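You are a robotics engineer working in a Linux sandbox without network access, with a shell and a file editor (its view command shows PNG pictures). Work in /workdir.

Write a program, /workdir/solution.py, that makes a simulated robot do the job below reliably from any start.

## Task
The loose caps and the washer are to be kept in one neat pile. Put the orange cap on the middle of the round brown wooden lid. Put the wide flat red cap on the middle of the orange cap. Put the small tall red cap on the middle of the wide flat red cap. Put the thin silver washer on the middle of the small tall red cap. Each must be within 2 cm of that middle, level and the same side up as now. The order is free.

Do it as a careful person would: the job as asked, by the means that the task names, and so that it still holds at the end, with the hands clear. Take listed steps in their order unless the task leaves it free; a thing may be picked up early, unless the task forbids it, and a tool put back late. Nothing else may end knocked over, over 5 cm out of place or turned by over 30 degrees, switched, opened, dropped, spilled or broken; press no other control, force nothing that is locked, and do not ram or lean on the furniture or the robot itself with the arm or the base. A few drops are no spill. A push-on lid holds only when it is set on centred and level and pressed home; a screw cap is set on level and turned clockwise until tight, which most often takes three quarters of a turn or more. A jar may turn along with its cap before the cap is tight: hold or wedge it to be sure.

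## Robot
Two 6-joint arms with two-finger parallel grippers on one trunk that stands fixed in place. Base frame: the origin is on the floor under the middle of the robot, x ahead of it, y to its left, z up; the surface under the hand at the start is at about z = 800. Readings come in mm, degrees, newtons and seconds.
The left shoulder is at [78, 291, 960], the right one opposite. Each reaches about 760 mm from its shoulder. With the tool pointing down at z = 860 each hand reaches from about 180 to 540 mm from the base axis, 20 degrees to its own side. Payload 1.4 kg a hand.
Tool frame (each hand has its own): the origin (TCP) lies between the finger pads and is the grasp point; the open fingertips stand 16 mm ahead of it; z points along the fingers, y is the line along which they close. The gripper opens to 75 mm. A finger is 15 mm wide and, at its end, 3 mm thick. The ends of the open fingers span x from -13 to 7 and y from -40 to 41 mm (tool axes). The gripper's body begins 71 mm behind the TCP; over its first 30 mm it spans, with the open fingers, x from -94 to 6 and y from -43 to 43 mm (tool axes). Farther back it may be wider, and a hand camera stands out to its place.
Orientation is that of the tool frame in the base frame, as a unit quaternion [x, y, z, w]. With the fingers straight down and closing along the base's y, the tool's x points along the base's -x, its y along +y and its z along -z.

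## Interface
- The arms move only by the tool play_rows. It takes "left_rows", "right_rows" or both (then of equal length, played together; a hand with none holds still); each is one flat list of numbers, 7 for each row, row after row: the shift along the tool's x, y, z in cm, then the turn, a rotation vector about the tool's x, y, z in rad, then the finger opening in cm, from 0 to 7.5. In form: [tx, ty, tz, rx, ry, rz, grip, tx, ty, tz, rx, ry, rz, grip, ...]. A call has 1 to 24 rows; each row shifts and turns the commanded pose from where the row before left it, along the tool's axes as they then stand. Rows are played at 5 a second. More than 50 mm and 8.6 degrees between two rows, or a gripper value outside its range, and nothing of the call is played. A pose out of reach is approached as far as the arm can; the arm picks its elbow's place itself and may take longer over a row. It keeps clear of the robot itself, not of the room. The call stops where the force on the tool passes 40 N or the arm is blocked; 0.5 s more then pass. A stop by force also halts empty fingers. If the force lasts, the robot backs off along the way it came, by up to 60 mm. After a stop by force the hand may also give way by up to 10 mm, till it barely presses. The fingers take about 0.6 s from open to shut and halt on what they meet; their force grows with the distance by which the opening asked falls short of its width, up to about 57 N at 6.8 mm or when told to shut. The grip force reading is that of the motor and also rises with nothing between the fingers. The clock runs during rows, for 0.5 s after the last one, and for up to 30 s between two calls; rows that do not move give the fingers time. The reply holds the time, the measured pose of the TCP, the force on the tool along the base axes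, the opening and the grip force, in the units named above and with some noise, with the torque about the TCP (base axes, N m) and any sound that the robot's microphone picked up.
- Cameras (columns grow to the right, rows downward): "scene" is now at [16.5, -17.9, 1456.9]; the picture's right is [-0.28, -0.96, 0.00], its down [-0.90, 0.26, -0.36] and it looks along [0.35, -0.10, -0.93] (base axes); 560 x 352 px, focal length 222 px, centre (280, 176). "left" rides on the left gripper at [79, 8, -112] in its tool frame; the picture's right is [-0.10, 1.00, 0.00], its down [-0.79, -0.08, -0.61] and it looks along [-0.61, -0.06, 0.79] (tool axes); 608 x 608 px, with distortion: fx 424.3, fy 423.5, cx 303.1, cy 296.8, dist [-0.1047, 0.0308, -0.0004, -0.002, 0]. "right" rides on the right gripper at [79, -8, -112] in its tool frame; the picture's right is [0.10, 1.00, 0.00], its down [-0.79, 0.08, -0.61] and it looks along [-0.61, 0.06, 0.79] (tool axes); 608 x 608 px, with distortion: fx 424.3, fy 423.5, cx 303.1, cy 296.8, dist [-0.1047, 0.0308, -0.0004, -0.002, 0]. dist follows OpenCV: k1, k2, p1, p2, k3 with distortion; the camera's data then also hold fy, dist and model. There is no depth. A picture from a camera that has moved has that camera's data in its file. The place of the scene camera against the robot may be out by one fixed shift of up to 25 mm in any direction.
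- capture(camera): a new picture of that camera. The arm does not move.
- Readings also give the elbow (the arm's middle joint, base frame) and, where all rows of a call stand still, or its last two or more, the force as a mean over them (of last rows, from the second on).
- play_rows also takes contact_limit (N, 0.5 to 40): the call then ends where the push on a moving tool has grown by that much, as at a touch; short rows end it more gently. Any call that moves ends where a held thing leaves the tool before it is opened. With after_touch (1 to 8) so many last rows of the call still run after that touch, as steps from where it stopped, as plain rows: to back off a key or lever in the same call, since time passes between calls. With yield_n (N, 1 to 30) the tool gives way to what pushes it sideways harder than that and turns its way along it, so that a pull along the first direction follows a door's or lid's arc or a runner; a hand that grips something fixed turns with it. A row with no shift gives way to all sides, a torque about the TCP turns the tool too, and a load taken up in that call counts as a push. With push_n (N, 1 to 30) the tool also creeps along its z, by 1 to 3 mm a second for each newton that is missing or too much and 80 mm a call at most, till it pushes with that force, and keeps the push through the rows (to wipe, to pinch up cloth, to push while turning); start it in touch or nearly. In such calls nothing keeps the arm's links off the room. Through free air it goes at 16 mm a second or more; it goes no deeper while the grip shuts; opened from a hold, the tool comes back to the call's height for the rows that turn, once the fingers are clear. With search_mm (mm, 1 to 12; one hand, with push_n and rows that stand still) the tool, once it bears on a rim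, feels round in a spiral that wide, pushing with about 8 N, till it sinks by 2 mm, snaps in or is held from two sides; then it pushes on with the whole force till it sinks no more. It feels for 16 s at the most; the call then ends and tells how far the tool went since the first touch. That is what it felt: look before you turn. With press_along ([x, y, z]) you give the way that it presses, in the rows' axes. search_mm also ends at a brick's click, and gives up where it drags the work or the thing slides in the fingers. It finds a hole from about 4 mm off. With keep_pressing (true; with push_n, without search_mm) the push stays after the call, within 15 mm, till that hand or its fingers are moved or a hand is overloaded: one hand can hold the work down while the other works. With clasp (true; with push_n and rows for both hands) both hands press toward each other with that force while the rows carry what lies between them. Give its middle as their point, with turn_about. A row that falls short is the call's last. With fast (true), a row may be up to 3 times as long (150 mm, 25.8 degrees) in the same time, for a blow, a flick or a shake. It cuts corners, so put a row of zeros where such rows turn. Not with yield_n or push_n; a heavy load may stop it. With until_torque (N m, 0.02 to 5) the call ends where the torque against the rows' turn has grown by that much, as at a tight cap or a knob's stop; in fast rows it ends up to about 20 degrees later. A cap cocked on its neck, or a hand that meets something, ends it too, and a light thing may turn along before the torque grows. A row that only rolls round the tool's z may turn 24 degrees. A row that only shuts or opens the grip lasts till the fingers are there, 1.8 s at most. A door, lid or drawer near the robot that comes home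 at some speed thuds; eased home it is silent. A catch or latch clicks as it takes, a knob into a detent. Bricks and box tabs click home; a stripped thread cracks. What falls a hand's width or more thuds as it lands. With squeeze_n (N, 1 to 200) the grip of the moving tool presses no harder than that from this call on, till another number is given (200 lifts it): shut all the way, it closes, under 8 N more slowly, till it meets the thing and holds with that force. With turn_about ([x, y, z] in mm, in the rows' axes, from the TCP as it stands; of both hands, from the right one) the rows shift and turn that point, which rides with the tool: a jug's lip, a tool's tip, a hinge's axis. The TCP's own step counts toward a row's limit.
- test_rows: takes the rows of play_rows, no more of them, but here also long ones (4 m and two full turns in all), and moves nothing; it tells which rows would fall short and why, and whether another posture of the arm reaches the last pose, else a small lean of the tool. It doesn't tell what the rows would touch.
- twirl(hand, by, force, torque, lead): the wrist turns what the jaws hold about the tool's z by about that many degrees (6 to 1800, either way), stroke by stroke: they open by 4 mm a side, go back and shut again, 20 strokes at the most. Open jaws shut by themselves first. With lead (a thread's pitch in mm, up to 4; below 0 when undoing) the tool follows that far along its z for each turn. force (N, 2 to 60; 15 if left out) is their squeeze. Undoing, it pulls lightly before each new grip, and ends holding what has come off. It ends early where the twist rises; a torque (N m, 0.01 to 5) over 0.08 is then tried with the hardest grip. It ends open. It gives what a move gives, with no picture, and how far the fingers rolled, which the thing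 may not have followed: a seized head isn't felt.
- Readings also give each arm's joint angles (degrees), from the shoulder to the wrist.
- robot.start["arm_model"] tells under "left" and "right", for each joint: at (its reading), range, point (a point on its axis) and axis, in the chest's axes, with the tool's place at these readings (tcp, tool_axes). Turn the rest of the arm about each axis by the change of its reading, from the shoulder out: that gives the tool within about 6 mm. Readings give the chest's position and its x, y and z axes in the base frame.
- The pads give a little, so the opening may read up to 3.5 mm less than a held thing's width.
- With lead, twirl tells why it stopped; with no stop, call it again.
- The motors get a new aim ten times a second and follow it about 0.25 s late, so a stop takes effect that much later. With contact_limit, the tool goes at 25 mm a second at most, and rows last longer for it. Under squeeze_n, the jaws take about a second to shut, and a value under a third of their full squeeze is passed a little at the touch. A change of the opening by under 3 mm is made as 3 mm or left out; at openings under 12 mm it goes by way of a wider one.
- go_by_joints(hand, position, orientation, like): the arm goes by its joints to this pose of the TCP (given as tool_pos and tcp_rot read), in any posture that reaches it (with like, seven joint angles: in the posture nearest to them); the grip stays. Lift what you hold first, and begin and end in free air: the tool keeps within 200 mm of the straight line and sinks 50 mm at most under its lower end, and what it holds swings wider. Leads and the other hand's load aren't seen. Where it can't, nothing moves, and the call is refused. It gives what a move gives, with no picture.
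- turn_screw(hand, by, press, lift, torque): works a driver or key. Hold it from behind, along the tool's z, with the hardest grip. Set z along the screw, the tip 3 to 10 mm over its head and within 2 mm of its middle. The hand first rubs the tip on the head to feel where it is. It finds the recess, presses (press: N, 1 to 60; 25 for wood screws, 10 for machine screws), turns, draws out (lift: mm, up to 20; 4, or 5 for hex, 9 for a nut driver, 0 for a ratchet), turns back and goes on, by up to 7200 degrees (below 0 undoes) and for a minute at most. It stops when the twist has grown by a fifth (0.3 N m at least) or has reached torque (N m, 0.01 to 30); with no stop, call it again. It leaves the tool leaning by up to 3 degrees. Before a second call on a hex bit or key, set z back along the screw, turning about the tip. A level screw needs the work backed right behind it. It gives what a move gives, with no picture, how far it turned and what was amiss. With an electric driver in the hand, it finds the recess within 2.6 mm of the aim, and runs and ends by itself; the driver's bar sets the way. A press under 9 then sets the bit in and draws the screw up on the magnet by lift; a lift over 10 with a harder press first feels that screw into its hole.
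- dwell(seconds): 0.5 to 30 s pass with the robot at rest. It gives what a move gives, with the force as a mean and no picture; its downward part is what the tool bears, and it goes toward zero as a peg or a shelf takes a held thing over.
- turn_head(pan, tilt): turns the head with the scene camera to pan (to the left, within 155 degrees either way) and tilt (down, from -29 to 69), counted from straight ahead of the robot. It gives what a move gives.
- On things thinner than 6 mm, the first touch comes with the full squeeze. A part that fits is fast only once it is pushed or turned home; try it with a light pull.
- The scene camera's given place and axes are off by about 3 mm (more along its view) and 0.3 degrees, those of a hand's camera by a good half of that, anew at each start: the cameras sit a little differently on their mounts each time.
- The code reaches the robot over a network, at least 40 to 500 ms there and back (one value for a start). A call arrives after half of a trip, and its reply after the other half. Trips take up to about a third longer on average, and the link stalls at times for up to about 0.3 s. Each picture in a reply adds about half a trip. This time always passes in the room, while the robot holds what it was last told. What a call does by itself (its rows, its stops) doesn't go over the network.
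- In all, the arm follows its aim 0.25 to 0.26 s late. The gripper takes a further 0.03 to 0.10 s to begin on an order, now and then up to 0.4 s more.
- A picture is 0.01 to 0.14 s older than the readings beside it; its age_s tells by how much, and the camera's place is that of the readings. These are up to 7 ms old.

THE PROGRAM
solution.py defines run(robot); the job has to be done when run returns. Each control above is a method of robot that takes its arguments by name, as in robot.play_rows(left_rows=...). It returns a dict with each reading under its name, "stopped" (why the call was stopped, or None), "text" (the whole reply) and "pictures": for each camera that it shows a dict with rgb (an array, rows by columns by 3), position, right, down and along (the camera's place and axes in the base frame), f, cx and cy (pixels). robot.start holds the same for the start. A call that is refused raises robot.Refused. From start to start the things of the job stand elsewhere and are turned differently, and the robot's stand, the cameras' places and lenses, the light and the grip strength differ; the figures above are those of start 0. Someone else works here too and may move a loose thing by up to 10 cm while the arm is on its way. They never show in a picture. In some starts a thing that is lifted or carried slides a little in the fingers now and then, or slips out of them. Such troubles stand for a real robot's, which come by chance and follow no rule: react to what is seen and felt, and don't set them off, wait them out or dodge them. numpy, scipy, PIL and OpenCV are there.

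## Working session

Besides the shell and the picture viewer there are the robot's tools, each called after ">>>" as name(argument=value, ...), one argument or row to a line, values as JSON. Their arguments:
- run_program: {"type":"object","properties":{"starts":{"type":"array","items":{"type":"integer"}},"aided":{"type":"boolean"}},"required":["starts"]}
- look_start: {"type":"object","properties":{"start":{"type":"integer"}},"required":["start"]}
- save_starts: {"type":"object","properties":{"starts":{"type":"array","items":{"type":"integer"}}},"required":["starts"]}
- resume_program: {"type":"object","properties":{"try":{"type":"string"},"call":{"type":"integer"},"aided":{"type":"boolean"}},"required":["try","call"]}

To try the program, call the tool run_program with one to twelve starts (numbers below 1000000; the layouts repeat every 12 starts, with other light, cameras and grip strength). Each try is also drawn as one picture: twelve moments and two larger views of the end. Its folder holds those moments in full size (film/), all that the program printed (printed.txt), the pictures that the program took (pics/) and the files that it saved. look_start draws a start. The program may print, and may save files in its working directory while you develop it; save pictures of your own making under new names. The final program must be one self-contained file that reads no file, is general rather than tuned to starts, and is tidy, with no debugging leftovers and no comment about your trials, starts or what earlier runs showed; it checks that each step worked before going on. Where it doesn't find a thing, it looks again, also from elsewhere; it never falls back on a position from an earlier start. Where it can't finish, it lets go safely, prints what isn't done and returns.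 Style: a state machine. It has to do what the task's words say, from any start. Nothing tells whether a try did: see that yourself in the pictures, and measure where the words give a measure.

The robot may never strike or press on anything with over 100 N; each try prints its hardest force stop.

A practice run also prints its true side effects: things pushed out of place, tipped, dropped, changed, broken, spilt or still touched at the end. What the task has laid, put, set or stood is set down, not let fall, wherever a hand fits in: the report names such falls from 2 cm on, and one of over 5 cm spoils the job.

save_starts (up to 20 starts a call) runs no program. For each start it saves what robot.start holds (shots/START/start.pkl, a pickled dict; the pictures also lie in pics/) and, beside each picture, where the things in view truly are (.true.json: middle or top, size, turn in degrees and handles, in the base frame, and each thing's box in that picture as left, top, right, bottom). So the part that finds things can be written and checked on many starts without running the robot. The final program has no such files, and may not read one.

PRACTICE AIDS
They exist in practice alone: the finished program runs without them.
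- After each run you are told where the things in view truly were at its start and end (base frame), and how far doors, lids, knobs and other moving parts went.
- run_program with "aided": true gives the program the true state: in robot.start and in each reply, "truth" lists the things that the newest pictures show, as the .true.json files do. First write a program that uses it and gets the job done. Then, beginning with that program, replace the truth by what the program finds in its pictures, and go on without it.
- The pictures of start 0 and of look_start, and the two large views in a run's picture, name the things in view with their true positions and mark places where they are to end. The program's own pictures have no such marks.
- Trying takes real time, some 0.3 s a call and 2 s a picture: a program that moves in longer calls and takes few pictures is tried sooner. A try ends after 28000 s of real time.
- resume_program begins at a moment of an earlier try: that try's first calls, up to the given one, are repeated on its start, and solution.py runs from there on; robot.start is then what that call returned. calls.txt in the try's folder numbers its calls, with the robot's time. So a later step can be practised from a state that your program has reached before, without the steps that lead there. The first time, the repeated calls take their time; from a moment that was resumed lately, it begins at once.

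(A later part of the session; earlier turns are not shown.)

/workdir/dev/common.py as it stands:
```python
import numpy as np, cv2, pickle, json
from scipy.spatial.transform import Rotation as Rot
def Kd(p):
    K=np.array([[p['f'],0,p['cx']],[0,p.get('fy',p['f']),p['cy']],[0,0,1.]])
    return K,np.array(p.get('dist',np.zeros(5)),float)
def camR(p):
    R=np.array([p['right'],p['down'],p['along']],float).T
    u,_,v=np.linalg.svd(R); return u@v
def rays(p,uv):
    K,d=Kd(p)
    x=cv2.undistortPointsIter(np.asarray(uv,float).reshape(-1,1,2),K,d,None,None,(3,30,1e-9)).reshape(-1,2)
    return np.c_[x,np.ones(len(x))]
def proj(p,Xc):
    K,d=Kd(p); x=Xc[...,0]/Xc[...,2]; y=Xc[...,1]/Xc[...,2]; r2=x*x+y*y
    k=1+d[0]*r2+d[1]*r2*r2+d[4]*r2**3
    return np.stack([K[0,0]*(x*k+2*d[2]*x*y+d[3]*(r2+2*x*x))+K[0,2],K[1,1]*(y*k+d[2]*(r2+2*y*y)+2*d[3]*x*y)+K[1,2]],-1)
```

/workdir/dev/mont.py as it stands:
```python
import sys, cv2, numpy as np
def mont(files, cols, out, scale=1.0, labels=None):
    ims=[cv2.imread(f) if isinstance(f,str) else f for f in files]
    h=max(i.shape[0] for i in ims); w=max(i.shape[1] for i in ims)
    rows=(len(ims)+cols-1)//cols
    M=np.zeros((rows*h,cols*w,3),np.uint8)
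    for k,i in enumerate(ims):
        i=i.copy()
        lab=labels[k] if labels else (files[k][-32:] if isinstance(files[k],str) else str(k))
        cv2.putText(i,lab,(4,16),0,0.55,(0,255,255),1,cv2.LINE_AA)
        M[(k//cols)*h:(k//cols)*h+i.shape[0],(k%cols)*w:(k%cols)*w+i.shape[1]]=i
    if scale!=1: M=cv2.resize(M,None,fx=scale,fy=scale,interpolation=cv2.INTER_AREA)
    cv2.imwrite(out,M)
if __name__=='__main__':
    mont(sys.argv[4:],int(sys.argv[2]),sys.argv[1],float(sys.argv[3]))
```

View /workdir/dev/m1.png

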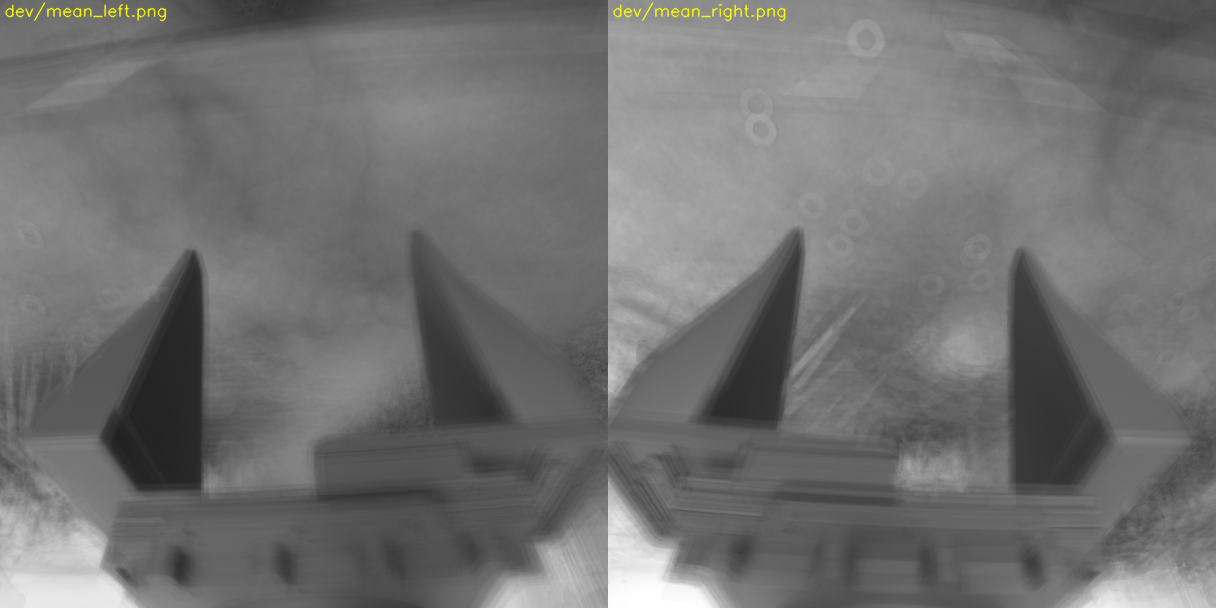

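```bash
cd /workdir; python3 - <<'E'
import sys; sys.path.insert(0,'dev')
from common import *
names={66:'orange',130:'wood',53:'flat',40:'small',24:'washer'}
import collections
S=collections.defaultdict(list)
for i in range(20):
    s=pickle.load(open(f'shots/{i}/start.pkl','rb'))
    for c,p in s['pictures'].items():
        rgb=cv2.GaussianBlur(p['rgb'],(0,0),0.8).astype(np.float32)
        # table colour
        X,Y=np.meshgrid(np.arange(260,520,4.),np.arange(-350,350,4.)); P=np.stack([X,Y,X*0+800],-1).reshape(-1,3)
        Xc=(P-p['position'])@camR(p); ok=(Xc[:,2]>0)&(np.hypot(Xc[:,0],Xc[:,1])<1.1*Xc[:,2]); uv=proj(p,Xc[ok]).round().astype(int)
        ok=(uv[:,0]>=0)&(uv[:,0]<rgb.shape[1])&(uv[:,1]>=0)&(uv[:,1]<rgb.shape[0]); col=rgb[uv[ok,1],uv[ok,0]]+1
        wb=np.median(col/col[:,1:2],0); g=np.median(col[:,1])
        n=(rgb+1)/wb
        S[c,'table'].append([*wb[[0,2]],g,0,0,0])
        for o in json.load(open(f'shots/{i}/pics/000_{c}.true.json'))['things']:
            if o['name'] in('lid','wooden lid','tin cap') and 'box' in o:
                b=o['box']; a=n[b[1]:b[3]+1,b[0]:b[2]+1].reshape(-1,3)
                hsv=cv2.cvtColor(a[None],cv2.COLOR_RGB2HSV)[0]; hsv[:,0]=(hsv[:,0]+180)%360-180
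                m=hsv[:,1]>(0.25 if o['name']=='wooden lid' else 0.4)
                if m.sum()<40: continue
                S[c,names[int(o['size'][0])]].append([*np.percentile(hsv[m,0],[10,50,90]),*np.percentile(hsv[m,1],[10,50]),np.median(hsv[m,2])/g])
for k in sorted(S):
    a=np.array(S[k]); print(k,len(a),'min',a.min(0).round(2),'max',a.max(0).round(2))
E
```

```text
Traceback (most recent call last):
  File "<stdin>", line 20, in <module>
cv2.error: OpenCV(4.12.0) /io/opencv/modules/imgproc/src/color.cpp:199: error: (-215:Assertion failed) !_src.empty() in function 'cvtColor'
```

```bash
cd /workdir; cat > dev/colors.py <<'E'
import sys; sys.path.insert(0,'dev')
from common import *
names={66:'orange',130:'wood',53:'flat',40:'small',24:'washer'}
import collections
S=collections.defaultdict(list)
for i in range(20):
    s=pickle.load(open(f'shots/{i}/start.pkl','rb'))
    for c,p in s['pictures'].items():
        rgb=cv2.GaussianBlur(p['rgb'],(0,0),0.8).astype(np.float32)
        X,Y=np.meshgrid(np.arange(260,520,4.),np.arange(-350,350,4.)); P=np.stack([X,Y,X*0+800],-1).reshape(-1,3)
        Xc=(P-p['position'])@camR(p); ok=(Xc[:,2]>0)&(np.hypot(Xc[:,0],Xc[:,1])<1.1*Xc[:,2]); uv=proj(p,Xc[ok]).round().astype(int)
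        ok=(uv[:,0]>=0)&(uv[:,0]<rgb.shape[1])&(uv[:,1]>=0)&(uv[:,1]<rgb.shape[0]); col=rgb[uv[ok,1],uv[ok,0]]+1
        wb=np.median(col/col[:,1:2],0); g=np.median(col[:,1])
        n=(rgb+1)/wb
        S[c,'table'].append([*wb[[0,2]],g,0,0,0])
        for o in json.load(open(f'shots/{i}/pics/000_{c}.true.json'))['things']:
            if o['name'] in('lid','wooden lid','tin cap') and 'box' in o:
                b=np.maximum(o['box'],0); a=n[b[1]:b[3]+1,b[0]:b[2]+1].reshape(-1,3)
                if len(a)<40: continue
                hsv=cv2.cvtColor(a[None].astype(np.float32),cv2.COLOR_RGB2HSV)[0]; hsv[:,0]=(hsv[:,0]+180)%360-180
                m=hsv[:,1]>(0.25 if o['name']=='wooden lid' else 0.4)
                if m.sum()<40: continue
                S[c,names[int(o['size'][0])]].append([*np.percentile(hsv[m,0],[10,50,90]),*np.percentile(hsv[m,1],[10,50]),np.median(hsv[m,2])/g])
np.set_printoptions(suppress=True,linewidth=200)
for k in sorted(S):
    a=np.array(S[k],float); print(k,len(a),'min',a.min(0).round(2),'max',a.max(0).round(2))
E
python3 dev/colors.py
```

```text
('left', 'flat') 19 min [4.04 5.29 5.78 0.45 0.6  1.41] max [6.1  6.8  7.17 0.61 0.71 2.09]
('left', 'orange') 6 min [21.17 24.89 27.26  0.44  0.58  1.46] max [27.3  33.63 39.38  0.51  0.76  1.9 ]
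('left', 'small') 20 min [0.03 1.37 1.73 0.52 0.57 1.64] max [1.24 2.15 2.6  0.57 0.67 2.08]
('left', 'table') 20 min [ 0.98  0.89 87.    0.    0.    0.  ] max [  1.1    1.02 145.     0.     0.     0.  ]
('left', 'wood') 20 min [21.47 23.22 25.2   0.34  0.38  0.96] max [22.46 24.2  26.67  0.37  0.41  1.22]
('right', 'flat') 14 min [3.2  4.76 5.55 0.46 0.69 0.79] max [5.46 6.5  7.03 0.65 0.76 1.9 ]
('right', 'orange') 20 min [21.65 24.04 25.52  0.45  0.49  0.96] max [25.47 30.97 41.69  0.62  0.82  2.42]
('right', 'small') 9 min [-1.82  0.23  1.35  0.44  0.61  1.16] max [1.55 2.35 2.77 0.58 0.72 1.7 ]
('right', 'table') 20 min [ 0.95  0.9  91.    0.    0.    0.  ] max [  1.09   1.06 166.     0.     0.     0.  ]
('right', 'wood') 14 min [21.1  23.23 25.13  0.34  0.39  0.84] max [22.51 24.21 26.21  0.37  0.42  1.14]
('scene', 'flat') 12 min [2.57 3.97 5.33 0.43 0.54 1.22] max [5.02 6.33 8.59 0.51 0.73 1.89]
('scene', 'orange') 20 min [20.88 22.84 24.26  0.51  0.67  1.91] max [23.88 28.83 32.13  0.57  0.76  2.91]
('scene', 'small') 17 min [-1.18  0.84  1.68  0.44  0.54  1.41] max [1.02 2.18 3.8  0.5  0.69 1.95]
('scene', 'table') 20 min [ 0.97  0.79 61.    0.    0.    0.  ] max [  1.38   1.05 104.     0.     0.     0.  ]
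('scene', 'wood') 20 min [20.73 23.27 24.93  0.33  0.39  0.91] max [23.11 25.02 26.95  0.36  0.42  1.14]
```

```bash
cd /workdir; cat > dev/kin.py <<'E'
import numpy as np
from scipy.spatial.transform import Rotation as Rot
def attitude(yaw, lean):
    return (Rot.from_euler('z',yaw,degrees=True)*Rot.from_euler('y',180-lean,degrees=True)).as_matrix()
class Kinematics:
    def __init__(self, start, side):
        m=start['arm_model'][side]
        chest=np.array(start['chest position']); axes=np.array(start['chest axes']).T
        used=[i for i,a in enumerate(m['axis']) if np.any(a)]
        self.used=used
        self.at=np.radians(m['at'])[used]; self.range=np.radians(m['range'])[used]
        self.points=np.array(m['point'])[used]@axes.T+chest
        a=np.array(m['axis'])[used]@axes.T; self.axes=a/np.linalg.norm(a,axis=1,keepdims=True)
        self.tcp=axes@m['tcp']+chest
        self.rot=Rot.from_matrix(axes@np.array(m['tool_axes']).T).as_matrix()
    def forward(self,q):
        n=len(q); R=np.tile(np.eye(3),(n,1,1)); t=np.zeros((n,3)); A=[];P=[]
        for j,(a,p) in enumerate(zip(self.axes,self.points)):
            A.append(R@a); P.append(R@p+t)
            Rj=Rot.from_rotvec(np.outer(q[:,j]-self.at[j],a)).as_matrix()
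            t=t+np.einsum('nij,nj->ni',R,p-Rj@p); R=R@Rj
        return R@self.tcp+t,R@self.rot,np.stack(A,1),np.stack(P,1)
    def solve(self,pos,rot):
        pos=np.asarray(pos,float); n=len(pos)
        q=np.tile(np.radians([0,35,105,45,90,0.]),(n,1))
        for _ in range(30):
            p,R,A,P=self.forward(q)
            e=np.c_[pos-p,200*Rot.from_matrix(rot@R.transpose(0,2,1)).as_rotvec()]
            J=np.concatenate([np.cross(A,p[:,None]-P),200*A],2)
            dq=np.linalg.solve(J@J.transpose(0,2,1)+100*np.eye(6),J@e[...,None])[...,0]
            q=np.clip(q+dq/np.maximum(1,np.abs(dq).max(1,keepdims=True)/0.4),*self.range.T)
        return q,np.linalg.norm(e,axis=1)
E
python3 - <<'E'
import sys; sys.path.insert(0,'dev')
from common import *
from kin import *
import time
s=pickle.load(open('shots/0/start.pkl','rb'))
k=Kinematics(s,'right')
L=pickle.load(open('runs/002_start0/log.pkl','rb'))
for d in L[1:16]:
    if 'right_joint angles' in d:
        q=np.radians(d['right_joint angles'])[k.used][None]; p,R,_,_=k.forward(q); print((p[0]-d['right_tool_pos']).round(1),end=' ')
print()
np.set_printoptions(suppress=True,linewidth=220)
rs=np.arange(160,700,40)
for z in (816,900,980,1040):
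  for lean in (0,10,20,30,40):
    pos=np.array([[60+r,-300,z] for r in rs]); t=time.time()
    q,e=k.solve(pos,np.tile(attitude(0,lean),(len(rs),1,1)))
    print(z,lean,' '.join(f'{r}:{int(np.degrees(a[2]))}/{int(np.degrees(a[3]))}' if b<2 else f'{r}:--' for r,a,b in zip(rs,q,e)))
print(time.time()-t)
E
```

```text
[ 0.1  0.3 -0.1] [ 0.4 -0.3 -0.2] [ 0.2 -0.4 -0. ] [ 0.3 -0.3 -0.2] [ 0.4 -0.3 -0.4] [-0.  -0.4  0.1] [-0.1 -0.1 -0.2] [ 0.3 -0.  -0.1] 
816 0 160:146/34 200:137/35 240:127/37 280:117/40 320:106/44 360:93/49 400:79/55 440:60/64 480:26/80 520:-- 560:-- 600:-- 640:-- 680:--
816 10 160:154/27 200:146/25 240:137/26 280:128/28 320:117/30 360:106/34 400:94/39 440:79/45 480:61/54 520:29/69 560:-- 600:-- 640:-- 680:--
816 20 160:162/21 200:155/16 240:147/14 280:138/15 320:128/17 360:118/19 400:107/23 440:95/28 480:80/34 520:63/42 560:33/56 600:-- 640:-- 680:--
816 30 160:170/17 200:164/7 240:157/2 280:148/1 320:139/2 360:130/4 400:119/7 440:108/11 480:96/16 520:82/22 560:64/30 600:37/43 640:-- 680:--
816 40 160:-- 200:173/-1 240:166/-11 280:158/-14 320:150/-14 360:140/-12 400:131/-9 440:120/-6 480:109/-1 520:97/3 560:83/9 600:65/18 640:38/31 680:--
900 0 160:133/58 200:126/56 240:117/57 280:107/58 320:96/61 360:83/65 400:67/71 440:44/81 480:-- 520:-- 560:-- 600:-- 640:-- 680:--
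900 10 160:140/52 200:133/49 240:125/47 280:117/48 320:107/49 360:96/52 400:83/56 440:67/62 480:45/71 520:-- 560:-- 600:-- 640:-- 680:--
900 20 160:146/48 200:141/42 240:134/38 280:126/37 320:118/37 360:108/38 400:97/41 440:84/45 480:69/51 520:47/60 560:-- 600:-- 640:-- 680:--
900 30 160:153/44 200:149/35 240:143/29 280:136/26 320:129/24 360:120/24 400:110/26 440:99/28 480:86/32 520:71/38 560:51/47 600:-- 640:-- 680:--
900 40 160:159/42 200:156/29 240:152/20 280:146/14 320:139/11 360:131/10 400:122/10 440:112/12 480:101/15 520:89/19 560:74/25 600:54/33 640:-- 680:--
980 0 160:117/77 200:110/75 240:101/75 280:92/76 320:80/79 360:65/83 400:-- 440:-- 480:-- 520:-- 560:-- 600:-- 640:-- 680:--
980 10 160:122/71 200:116/68 240:109/66 280:101/66 320:91/67 360:80/69 400:65/74 440:44/82 480:-- 520:-- 560:-- 600:-- 640:-- 680:--
980 20 160:128/66 200:123/61 240:118/57 280:111/56 320:102/55 360:93/56 400:81/58 440:67/63 480:47/70 520:-- 560:-- 600:-- 640:-- 680:--
980 30 160:134/60 200:131/54 240:126/48 280:120/45 320:113/43 360:105/43 400:95/44 440:84/46 480:70/50 520:52/57 560:-- 600:-- 640:-- 680:--
980 40 160:140/55 200:138/47 240:135/40 280:130/34 320:124/31 360:117/29 400:108/29 440:99/30 480:88/32 520:74/36 560:57/42 600:22/58 640:-- 680:--
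1040 0 160:-- 200:-- 240:-- 280:-- 320:-- 360:-- 400:-- 440:-- 480:-- 520:-- 560:-- 600:-- 640:-- 680:--
1040 10 160:107/84 200:101/81 240:94/80 280:86/80 320:75/81 360:62/85 400:-- 440:-- 480:-- 520:-- 560:-- 600:-- 640:-- 680:--
1040 20 160:112/78 200:108/74 240:102/71 280:96/69 320:87/69 360:77/70 400:64/73 440:45/80 480:-- 520:-- 560:-- 600:-- 640:-- 680:--
1040 30 160:118/71 200:115/66 240:111/61 280:106/58 320:99/57 360:90/56 400:80/57 440:68/60 480:51/66 520:-- 560:-- 600:-- 640:-- 680:--
1040 40 160:124/65 200:123/58 240:120/52 280:116/48 320:110/44 360:103/43 400:95/42 440:85/43 480:73/46 520:57/51 560:29/62 600:-- 640:-- 680:--
0.01709914207458496
```

```bash
cd /workdir; (cat dev/kin.py; cat <<'E'
import pickle
LOG=[]
def run(robot):
    s=robot.start; last=dict(s)
    def move(targets,g=7.5,**kw):
        nonlocal last
        plan={}
        for h,(p,R) in targets.items():
            R0=Rot.from_quat(last[h+'_tcp_rot']); plan[h]=(R0,np.array(p,float)-last[h+'_tool_pos'],(R0.inv()*Rot.from_matrix(R)).as_rotvec())
        n=int(max(max(1,np.ceil(np.linalg.norm(d)/35),np.ceil(np.linalg.norm(w)/0.12)) for _,d,w in plan.values()))
        rows={}
        for h,(R0,d,w) in plan.items():
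            rows[h+'_rows']=[float(x) for i in range(n) for x in [*(R0*Rot.from_rotvec(w*i/n)).inv().apply(d/n/10),*(w/n),g]]
        last=robot.play_rows(**rows,**kw)
        for h,(p,R) in targets.items():
            print(h,np.round(p),'err',(np.array(last[h+'_tool_pos'])-p).round(1),np.degrees((Rot.from_quat(last[h+'_tcp_rot'])*Rot.from_matrix(R).inv()).as_rotvec()).round(1),[l for l in last['text'].split('\n') if 'reach' in l or 'stop' in l])
    def cap(c,tag):
        r=robot.capture(camera=c); LOG.append(dict(tag=tag,cam=c,pic=dict(r['pictures'][c]),truth=r['truth'],read={k:v for k,v in last.items() if k not in('pictures','truth')})); return r
    PARK={'left':([250,430,1000],attitude(25,10)),'right':([250,-430,1000],attitude(-25,10))}
    move(PARK)
    robot.turn_head(pan=0,tilt=60)
    r=cap('scene','scene')
    T={int(o['size'][0]):o for o in r['truth'] if o['name'] in('lid','wooden lid','tin cap','washer')}
    for h,items in (('right',[(66,28),(24,8),(130,15)]),('left',[(53,15),(40,25),(130,25)])):
        for k,lean in items:
            c=np.array(T[k]['centre']); top=T[k]['foot_top_z'][1]
            yaw=np.degrees(np.arctan2(c[1]-(300 if h=='left' else -300),c[0]-60)); R=attitude(yaw,lean)
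            rad=np.array([np.cos(np.radians(yaw)),np.sin(np.radians(yaw)),0]); side=R[:,1]*(1 if h=='left' else -1)
            p=np.array([c[0],c[1],top])
            move({h:(np.r_[(p-rad*40+side*50)[:2],950],R)}); cap(h,f'{k}a')
            move({h:(p-rad*30+[0,0,85],R)}); cap(h,f'{k}b')
            move({h:(p+[0,0,40],R)}); cap(h,f'{k}c')
            move({h:(np.r_[(p-rad*30)[:2],950],R)})
        move({h:PARK[h]})
    pickle.dump(LOG,open('log.pkl','wb'))
E
) > solution.py
```

```text
(no output)
```

>>> run_program(
  starts=[1,2,7,10],
  aided=true,
)

```text
start 1: the program ran to its end; ended at 54 s after 47 calls; force stops 0; side effects: none; picture: runs/003_start1/film.png
truly, at the start (base frame, mm): lid middle [500.0, -100.0, 823.0], turned -90.0 degrees; wooden lid middle [302.0, -151.0, 819.0], turned 26.0 degrees; tin cap middle [440.0, 150.0, 806.0], turned -90.0 degrees; lid middle [480.0, 40.0, 811.0], turned -90.0 degrees; washer middle [416.0, -89.0, 801.0], turned -38.0 degrees; brake pad middle [538.0, -405.0, 806.0], turned -120.0 degrees; screwdriver middle [581.0, -266.0, 810.0], turned 150.0 degrees; flanged cup middle [711.0, -115.0, 905.0], turned -82.0 degrees; oily cotton waste middle [639.0, 223.0, 819.0]; flake of brake lining middle [548.0, 345.0, 801.0], turned -82.0 degrees
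truly, at the end (base frame, mm): lid middle [500.0, -100.0, 823.0], turned -90.0 degrees; wooden lid middle [302.0, -151.0, 819.0], turned 26.0 degrees; tin cap middle [440.0, 150.0, 806.0], turned -90.0 degrees; lid middle [480.0, 40.0, 811.0], turned -90.0 degrees; washer middle [416.0, -89.0, 801.0], turned -38.0 degrees; brake pad middle [538.0, -405.0, 806.0], turned -120.0 degrees; wire brush middle [515.0, -600.0, 820.0], turned -86.0 degrees; pale cotton waste middle [616.0, 424.0, 825.0]; degreaser spray trigger middle [527.0, -766.0, 1025.0], turned to -0.0 degrees (shut 0.0, open 20.0); screwdriver middle [581.0, -266.0, 810.0], turned 150.0 degrees
truly, parts that move: degreaser spray trigger turns from 0 (shut) to 20 (open) degrees: -0 at the start, -0 to -0 on the way, -0 at the end
left [ 250  430 1000] err [-3.  -1.  -0.3] [0.  0.5 0.3] []
right [ 250 -430 1000] err [-3.5  0.5 -2.1] [-0.   0.6  0.1] []
right [ 484. -162.  950.] err [ 3.1 -2.1  5. ] [-0.2 -0.5 -0.7] []
right [ 473. -112.  930.] err [2.4 2.6 4.8] [ 0.6 -0.3  0.8] []
right [ 500. -100.  885.] err [-5.  -2.3 -4.1] [-0.3  0.7  0.5] []
right [ 473. -112.  950.] err [  1.5   1.6 -10.8] [-0.1  0.4 -0.2] []
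right [ 407. -152.  950.] err [-1.6  1.9  3.6] [-0.2 -0.6 -0.5] []
right [ 390. -104.  888.] err [ 1.6  0.2 10.6] [ 0.7 -0.7  0.4] []
right [416. -89. 843.] err [-3.1 -4.3 -2. ] [-0.2  0.6 -0.2] []
right [ 390. -104.  950.] err [  1.9   1.1 -11.9] [-0.6  1.2  0. ] []
right [ 294. -215.  950.] err [1.1 1.1 4.9] [-0.  -1.2 -0.4] []
right [ 276. -167.  923.] err [ 0.6 -0.3  4.6] [ 0.8 -0.2  0.2] []
right [ 302. -151.  878.] err [ 0.6 -1.1  1.5] [ 0.1 -0.2  0.3] []
right [ 276. -167.  950.] err [-2.   1.2 -7.4] [-0.6  1.2 -0.1] []
right [ 250 -430 1000] err [0.  2.3 1.2] [ 0.  -0.9 -0.3] []
left [421. 211. 950.] err [-2.4  3.1  0.7] [ 0.2 -0.1  0.5] []
left [412. 161. 897.] err [ 3.2 -4.8  6.2] [-0.4 -0.6 -0.7] []
left [440. 150. 852.] err [-3.9  0.4 -3. ] [ 0.2  0.7 -0.4] []
left [412. 161. 950.] err [ 2.1 -1.7 -9.4] [0.2 0.9 0. ] []
left [472. 104. 950.] err [-3.3  6.7 10.7] [ 0.  -0.8  1.2] []
left [454.  56. 907.] err [ 5.5 -2.2  3.7] [-0.7 -0.7 -1. ] []
left [480.  40. 862.] err [-4.7  0.2 -5.3] [ 0.4  0.8 -0.1] []
left [454.  56. 950.] err [  2.7  -2.6 -12.7] [ 0.4  0.5 -0. ] []
left [327. -92. 950.] err [-0.6  2.3 12.9] [-0.9 -1.2  0.9] []
left [ 288. -125.  923.] err [-2.  -1.2  3.2] [ 0.   0.4 -0.8] []
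left [ 302. -151.  878.] err [-1.1  1.  -2. ] [ 0.5  0.3 -0.3] []
left [ 288. -125.  950.] err [  1.9  -2.8 -11.6] [ 1.   0.3 -0.2] []
left [ 250  430 1000] err [-6.8  1.  -2.9] [-0.8 -0.7  0.4] []

start 2: the program ran to its end; ended at 45 s after 47 calls; force stops 0; side effects: none; picture: runs/003_start2/film.png
truly, at the start (base frame, mm): lid middle [550.0, -50.0, 823.0], turned -90.0 degrees; wooden lid middle [321.0, 28.0, 819.0], turned -18.0 degrees; tin cap middle [490.0, 200.0, 806.0], turned -90.0 degrees; lid middle [530.0, 90.0, 811.0], turned -90.0 degrees; washer middle [343.0, -148.0, 801.0], turned 19.0 degrees; brake pad middle [588.0, -355.0, 806.0], turned -120.0 degrees; screwdriver middle [631.0, -216.0, 810.0], turned 150.0 degrees
truly, at the end (base frame, mm): lid middle [550.0, -50.0, 823.0], turned -90.0 degrees; wooden lid middle [321.0, 28.0, 819.0], turned -18.0 degrees; tin cap middle [490.0, 200.0, 806.0], turned -90.0 degrees; lid middle [530.0, 90.0, 811.0], turned -90.0 degrees; washer middle [343.0, -148.0, 801.0], turned 19.0 degrees; brake pad middle [588.0, -355.0, 806.0], turned -120.0 degrees; wire brush middle [565.0, -550.0, 820.0], turned -86.0 degrees
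left [ 250  430 1000] err [-4.8 -1.3 -0.7] [-0.3  0.8  0.2] []
right [ 250 -430 1000] err [-3.5  3.  -0.7] [-0.1  0.6 -0.2] []
right [ 537. -113.  950.] err [ 3.9 -3.2  8.5] [ 0.2 -1.3 -0.6] []
right [523. -64. 930.] err [-2.2  0.1  0.8] [0.3 0.7 1.3] []
right [550. -50. 885.] err [-0.4 -1.2 -0.8] [-0.   0.1 -0.2] []
right [523. -64. 950.] err [ 3.1  2.6 -8.6] [-0.1 -0.2 -0.3] []
right [ 331. -211.  950.] err [-1.1  1.5  3.7] [-0.3  0.2  0.2] []
right [ 317. -162.  888.] err [ 0.5 -1.6  5.5] [ 0.4 -0.4  0.2] []
right [ 343. -148.  843.] err [-5.8 -3.3 -3.7] [ 0.2  0.6 -0.1] []
right [ 317. -162.  950.] err [ 2.3  2.6 -5.3] [-0.7  0.7  0.1] []
right [335. -34. 950.] err [ 1.7 -1.9  6.8] [-0.1 -1.1 -0.9] []
right [302.   5. 923.] err [0.1 1.6 3.8] [ 0.8 -0.1  0.5] []
right [321.  28. 878.] err [-3.2 -3.6 -2.9] [-0.4  0.3  0.1] []
right [302.   5. 950.] err [ 1.6  3.5 -7.7] [-0.8  0.6  0.1] []
right [ 250 -430 1000] err [-2.8  0.3 -0.8] [ 0.2 -0.8 -0.4] []
left [462. 258. 950.] err [2.2 2.3 3.6] [-0.  -0.6  0.2] []
left [461. 207. 897.] err [ 1.8 -1.3  3.9] [-0.2 -0.5 -0.6] []
left [490. 200. 852.] err [-4.3 -0.4 -2.4] [ 0.   0.8 -0.4] []
left [461. 207. 950.] err [ 2.3 -1.3 -9.8] [ 0.   0.3 -0. ] []
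left [514. 152. 950.] err [-3.   3.4  7.3] [ 0.6 -0.2  1.2] []
left [503. 102. 907.] err [ 3.4 -1.7  5.8] [-0.7 -0.5 -1. ] []
left [530.  90. 862.] err [-4.8  2.5 -5.4] [0.1 0.5 0.1] []
left [503. 102. 950.] err [ 4.2 -2.4 -9. ] [ 0.2  0.3 -0.1] []
left [329.  91. 950.] err [ 0.8 -2.1  4.9] [ 0.2 -0.2  1. ] []
left [300.  50. 923.] err [-1.1 -0.3  4.8] [-0.7 -0.4 -0.8] []
left [321.  28. 878.] err [-3.6  3.1 -3.9] [ 0.5  0.4 -0.6] []
left [300.  50. 950.] err [ 1.9 -1.4 -6.3] [0.4 0.3 0.3] []
left [ 250  430 1000] err [-2.8 -3.2  1.2] [-0.3 -0.7  0.4] []

start 7: the program ran to its end; ended at 55 s after 47 calls; force stops 0; side effects: none; picture: runs/003_start7/film.png
truly, at the start (base frame, mm): lid middle [500.0, -150.0, 823.0], turned -90.0 degrees; wooden lid middle [262.0, -96.0, 819.0], turned -99.0 degrees; tin cap middle [440.0, 100.0, 806.0], turned -90.0 degrees; lid middle [480.0, -10.0, 811.0], turned -90.0 degrees; washer middle [417.0, -152.0, 801.0], turned 103.0 degrees; brake pad middle [538.0, -455.0, 806.0], turned -120.0 degrees; screwdriver middle [581.0, -316.0, 810.0], turned 150.0 degrees; oily cotton waste middle [639.0, 173.0, 819.0]; flanged cup middle [711.0, -165.0, 905.0], turned -82.0 degrees
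truly, at the end (base frame, mm): lid middle [500.0, -150.0, 823.0], turned -90.0 degrees; wooden lid middle [262.0, -96.0, 819.0], turned -99.0 degrees; tin cap middle [440.0, 100.0, 806.0], turned -90.0 degrees; lid middle [480.0, -10.0, 811.0], turned -90.0 degrees; washer middle [417.0, -152.0, 801.0], turned 103.0 degrees; brake pad middle [538.0, -455.0, 806.0], turned -120.0 degrees; wire brush middle [515.0, -650.0, 820.0], turned -86.0 degrees; pale cotton waste middle [616.0, 374.0, 825.0]; screwdriver middle [581.0, -316.0, 810.0], turned 150.0 degrees
left [ 250  430 1000] err [-2.3  0.3 -0.9] [0.  0.5 0.2] []
right [ 250 -430 1000] err [-3.1  3.4 -1. ] [0.1 0.5 0.1] []
right [ 478. -210.  950.] err [ 4.4 -2.5  5.8] [-0.  -0.8 -0.6] []
right [ 472. -160.  930.] err [-0.9 -0.3  4.3] [ 0.4 -0.3  0.6] []
right [ 500. -150.  885.] err [-5.2 -3.7 -5.7] [-0.3  1.   0.4] []
right [ 472. -160.  950.] err [ 3.6  0.6 -8.7] [-0.3  0.4 -0. ] []
right [ 399. -214.  950.] err [ 0.6  4.4 -0.3] [-0.  -0.1 -0.3] []
right [ 389. -163.  888.] err [ 4.1 -1.7  9. ] [ 0.8 -1.4  0.3] []
right [ 417. -152.  843.] err [-5.4 -1.7 -1.3] [-0.3  0.6  0. ] []
right [ 389. -163.  950.] err [ 0.3  0.9 -8.5] [-0.5  1.   0. ] []
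right [ 269. -160.  950.] err [1.3 0.5 3.3] [-0.2 -0.6 -0.9] []
right [ 241. -117.  923.] err [-0.2  1.3  4.9] [ 0.8 -0.5  0.9] []
right [262. -96. 878.] err [-1.7 -2.  -0.8] [-0.4  0.5 -0.1] []
right [ 241. -117.  950.] err [-2.1  1.8 -6. ] [-0.3  0.4  0.2] []
right [ 250 -430 1000] err [ 1.5 -1.5  2. ] [-0.  -0.9  0.4] []
left [428. 163. 950.] err [-1.   2.9  2. ] [ 0.1 -0.2  0.5] []
left [413. 114. 897.] err [ 1.9 -4.9  4.7] [-0.8 -0.6 -0.7] []
left [440. 100. 852.] err [-5.4  2.2 -3.8] [ 0.6  1.  -0.3] []
left [413. 114. 950.] err [ 2.8 -1.2 -7.4] [0.2 0.4 0.1] []
left [478.  54. 950.] err [-1.2  5.1  9.3] [ 0. -1.  1.] []
left [456.   8. 907.] err [ 1.6 -5.   4.7] [-0.7 -0.4 -1.1] []
left [480. -10. 862.] err [-3.6  2.4 -3.2] [0.3 0.4 0. ] []
left [456.   8. 950.] err [  3.1  -2.2 -11.7] [0.4 0.4 0.2] []
left [288. -38. 950.] err [ 1.2 -0.9  2.9] [ 0.5 -0.4  0.6] []
left [248. -69. 923.] err [-2.3 -0.9 10.4] [-1.6 -0.2 -0.6] []
left [262. -96. 878.] err [-4.   4.3 -6.5] [ 1.1  0.6 -0.1] []
left [248. -69. 950.] err [ 2.6 -2.2 -7.1] [ 0.2 -0.2  0.1] []
left [ 250  430 1000] err [-2.9  0.   3.7] [-0.4 -0.5  0.2] []

start 10: the program ran to its end; ended at 44 s after 47 calls; force stops 0; side effects: none; picture: runs/003_start10/film.png
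truly, at the start (base frame, mm): lid middle [550.0, -50.0, 823.0], turned -90.0 degrees; wooden lid middle [326.0, 50.0, 819.0], turned 132.0 degrees; tin cap middle [490.0, 200.0, 806.0], turned -90.0 degrees; lid middle [530.0, 90.0, 811.0], turned -90.0 degrees; washer middle [482.0, -170.0, 801.0], turned -89.0 degrees; wire brush middle [565.0, -550.0, 820.0], turned -86.0 degrees; brake pad middle [588.0, -355.0, 806.0], turned -120.0 degrees
truly, at the end (base frame, mm): lid middle [550.0, -50.0, 823.0], turned -90.0 degrees; wooden lid middle [326.0, 50.0, 819.0], turned 132.0 degrees; tin cap middle [490.0, 200.0, 806.0], turned -90.0 degrees; lid middle [530.0, 90.0, 811.0], turned -90.0 degrees; washer middle [482.0, -170.0, 801.0], turned -89.0 degrees; wire brush middle [565.0, -550.0, 820.0], turned -86.0 degrees; brake pad middle [588.0, -355.0, 806.0], turned -120.0 degrees; degreaser spray trigger middle [577.0, -716.0, 1025.0], turned to -0.0 degrees (shut 0.0, open 20.0)
truly, parts that move: degreaser spray trigger turns from 0 (shut) to 20 (open) degrees: -0 at the start, -0 to -0 on the way, -0 at the end
left [ 250  430 1000] err [-3.7 -0.7 -0.9] [-0.   0.6  0.1] []
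right [ 250 -430 1000] err [-0.1 -0.8 -0.4] [0.3 0.3 0.4] []
right [ 537. -113.  950.] err [ 1.9 -5.2  2.8] [-0.  -0.8 -1.3] []
right [523. -64. 930.] err [-1.9  0.6  0.2] [-0.3  0.4  1.2] []
right [550. -50. 885.] err [-2.2  0.4  0.6] [0.1 0.4 0.1] []
right [523. -64. 950.] err [ 3.3  3.8 -9.8] [-0.   0.3  0.1] []
right [ 458. -230.  950.] err [0.7 0.1 1.4] [-0.  -0.5 -0.8] []
right [ 453. -179.  888.] err [-0.4 -1.1  7.5] [ 0.5 -0.6  0.1] []
right [ 482. -170.  843.] err [-3.8 -1.7 -0.7] [-0.2  0.7  0.2] []
right [ 453. -179.  950.] err [  1.   -0.9 -10.5] [-0.5  0.9 -0.2] []
right [342. -12. 950.] err [-1.5 -1.8  2.4] [-0.8 -0.1 -0.3] []
right [308.  26. 923.] err [ 2.9  3.8 11. ] [ 1.5 -1.4  0.5] []
right [326.  50. 878.] err [-3.  -2.8 -4.1] [-0.7  0.4  0.2] []
right [308.  26. 950.] err [  1.1   3.5 -10. ] [-0.4  0.3  0.3] []
right [ 250 -430 1000] err [-5.9  0.6 -0.6] [ 0.5 -0.4 -0.6] []
left [462. 258. 950.] err [-0.9  2.2  3.2] [ 0.  -0.4  0.4] []
left [461. 207. 897.] err [ 5.2 -2.7  2.7] [-0.4 -0.7 -0.4] []
left [490. 200. 852.] err [-6.4  1.5 -2. ] [ 0.1  1.1 -0. ] []
left [461. 207. 950.] err [ 2.6 -1.9 -8.1] [ 0.1  0.3 -0.1] []
left [514. 152. 950.] err [-3.1  3.4  7.7] [ 0.5 -0.5  0.7] []
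left [503. 102. 907.] err [ 3.6 -3.7  5.5] [-0.9 -0.8 -0.7] []
left [530.  90. 862.] err [-5.6  1.  -3.7] [ 0.3  1.  -0.4] []
left [503. 102. 950.] err [ 3.7 -1.2 -9.5] [0.2 0.1 0.4] []
left [331. 114. 950.] err [3.7 1.  2.9] [ 0.2 -0.7  0.4] []
left [304.  71. 923.] err [-1.4 -1.   5.9] [-1.  -0.1 -0.6] []
left [326.  50. 878.] err [-1.9  1.2 -0.4] [ 0.3 -0.1  0.1] []
left [304.  71. 950.] err [-0.2  2.3 -9.1] [0.8 0.9 0.2] []
left [ 250  430 1000] err [-1.1 -3.4  1.1] [-0.3 -0.6  0. ] []
```

```bash
cd /workdir; python3 - <<'E'
import sys; sys.path.insert(0,'dev')
from common import *
from mont import mont
L=pickle.load(open('runs/003_start10/log.pkl','rb'))
mont([d['pic']['rgb'][...,::-1] for d in L],5,'dev/m1.png',0.55,[d['cam']+d['tag'] for d in L])
E
```

```text
(no output)
```

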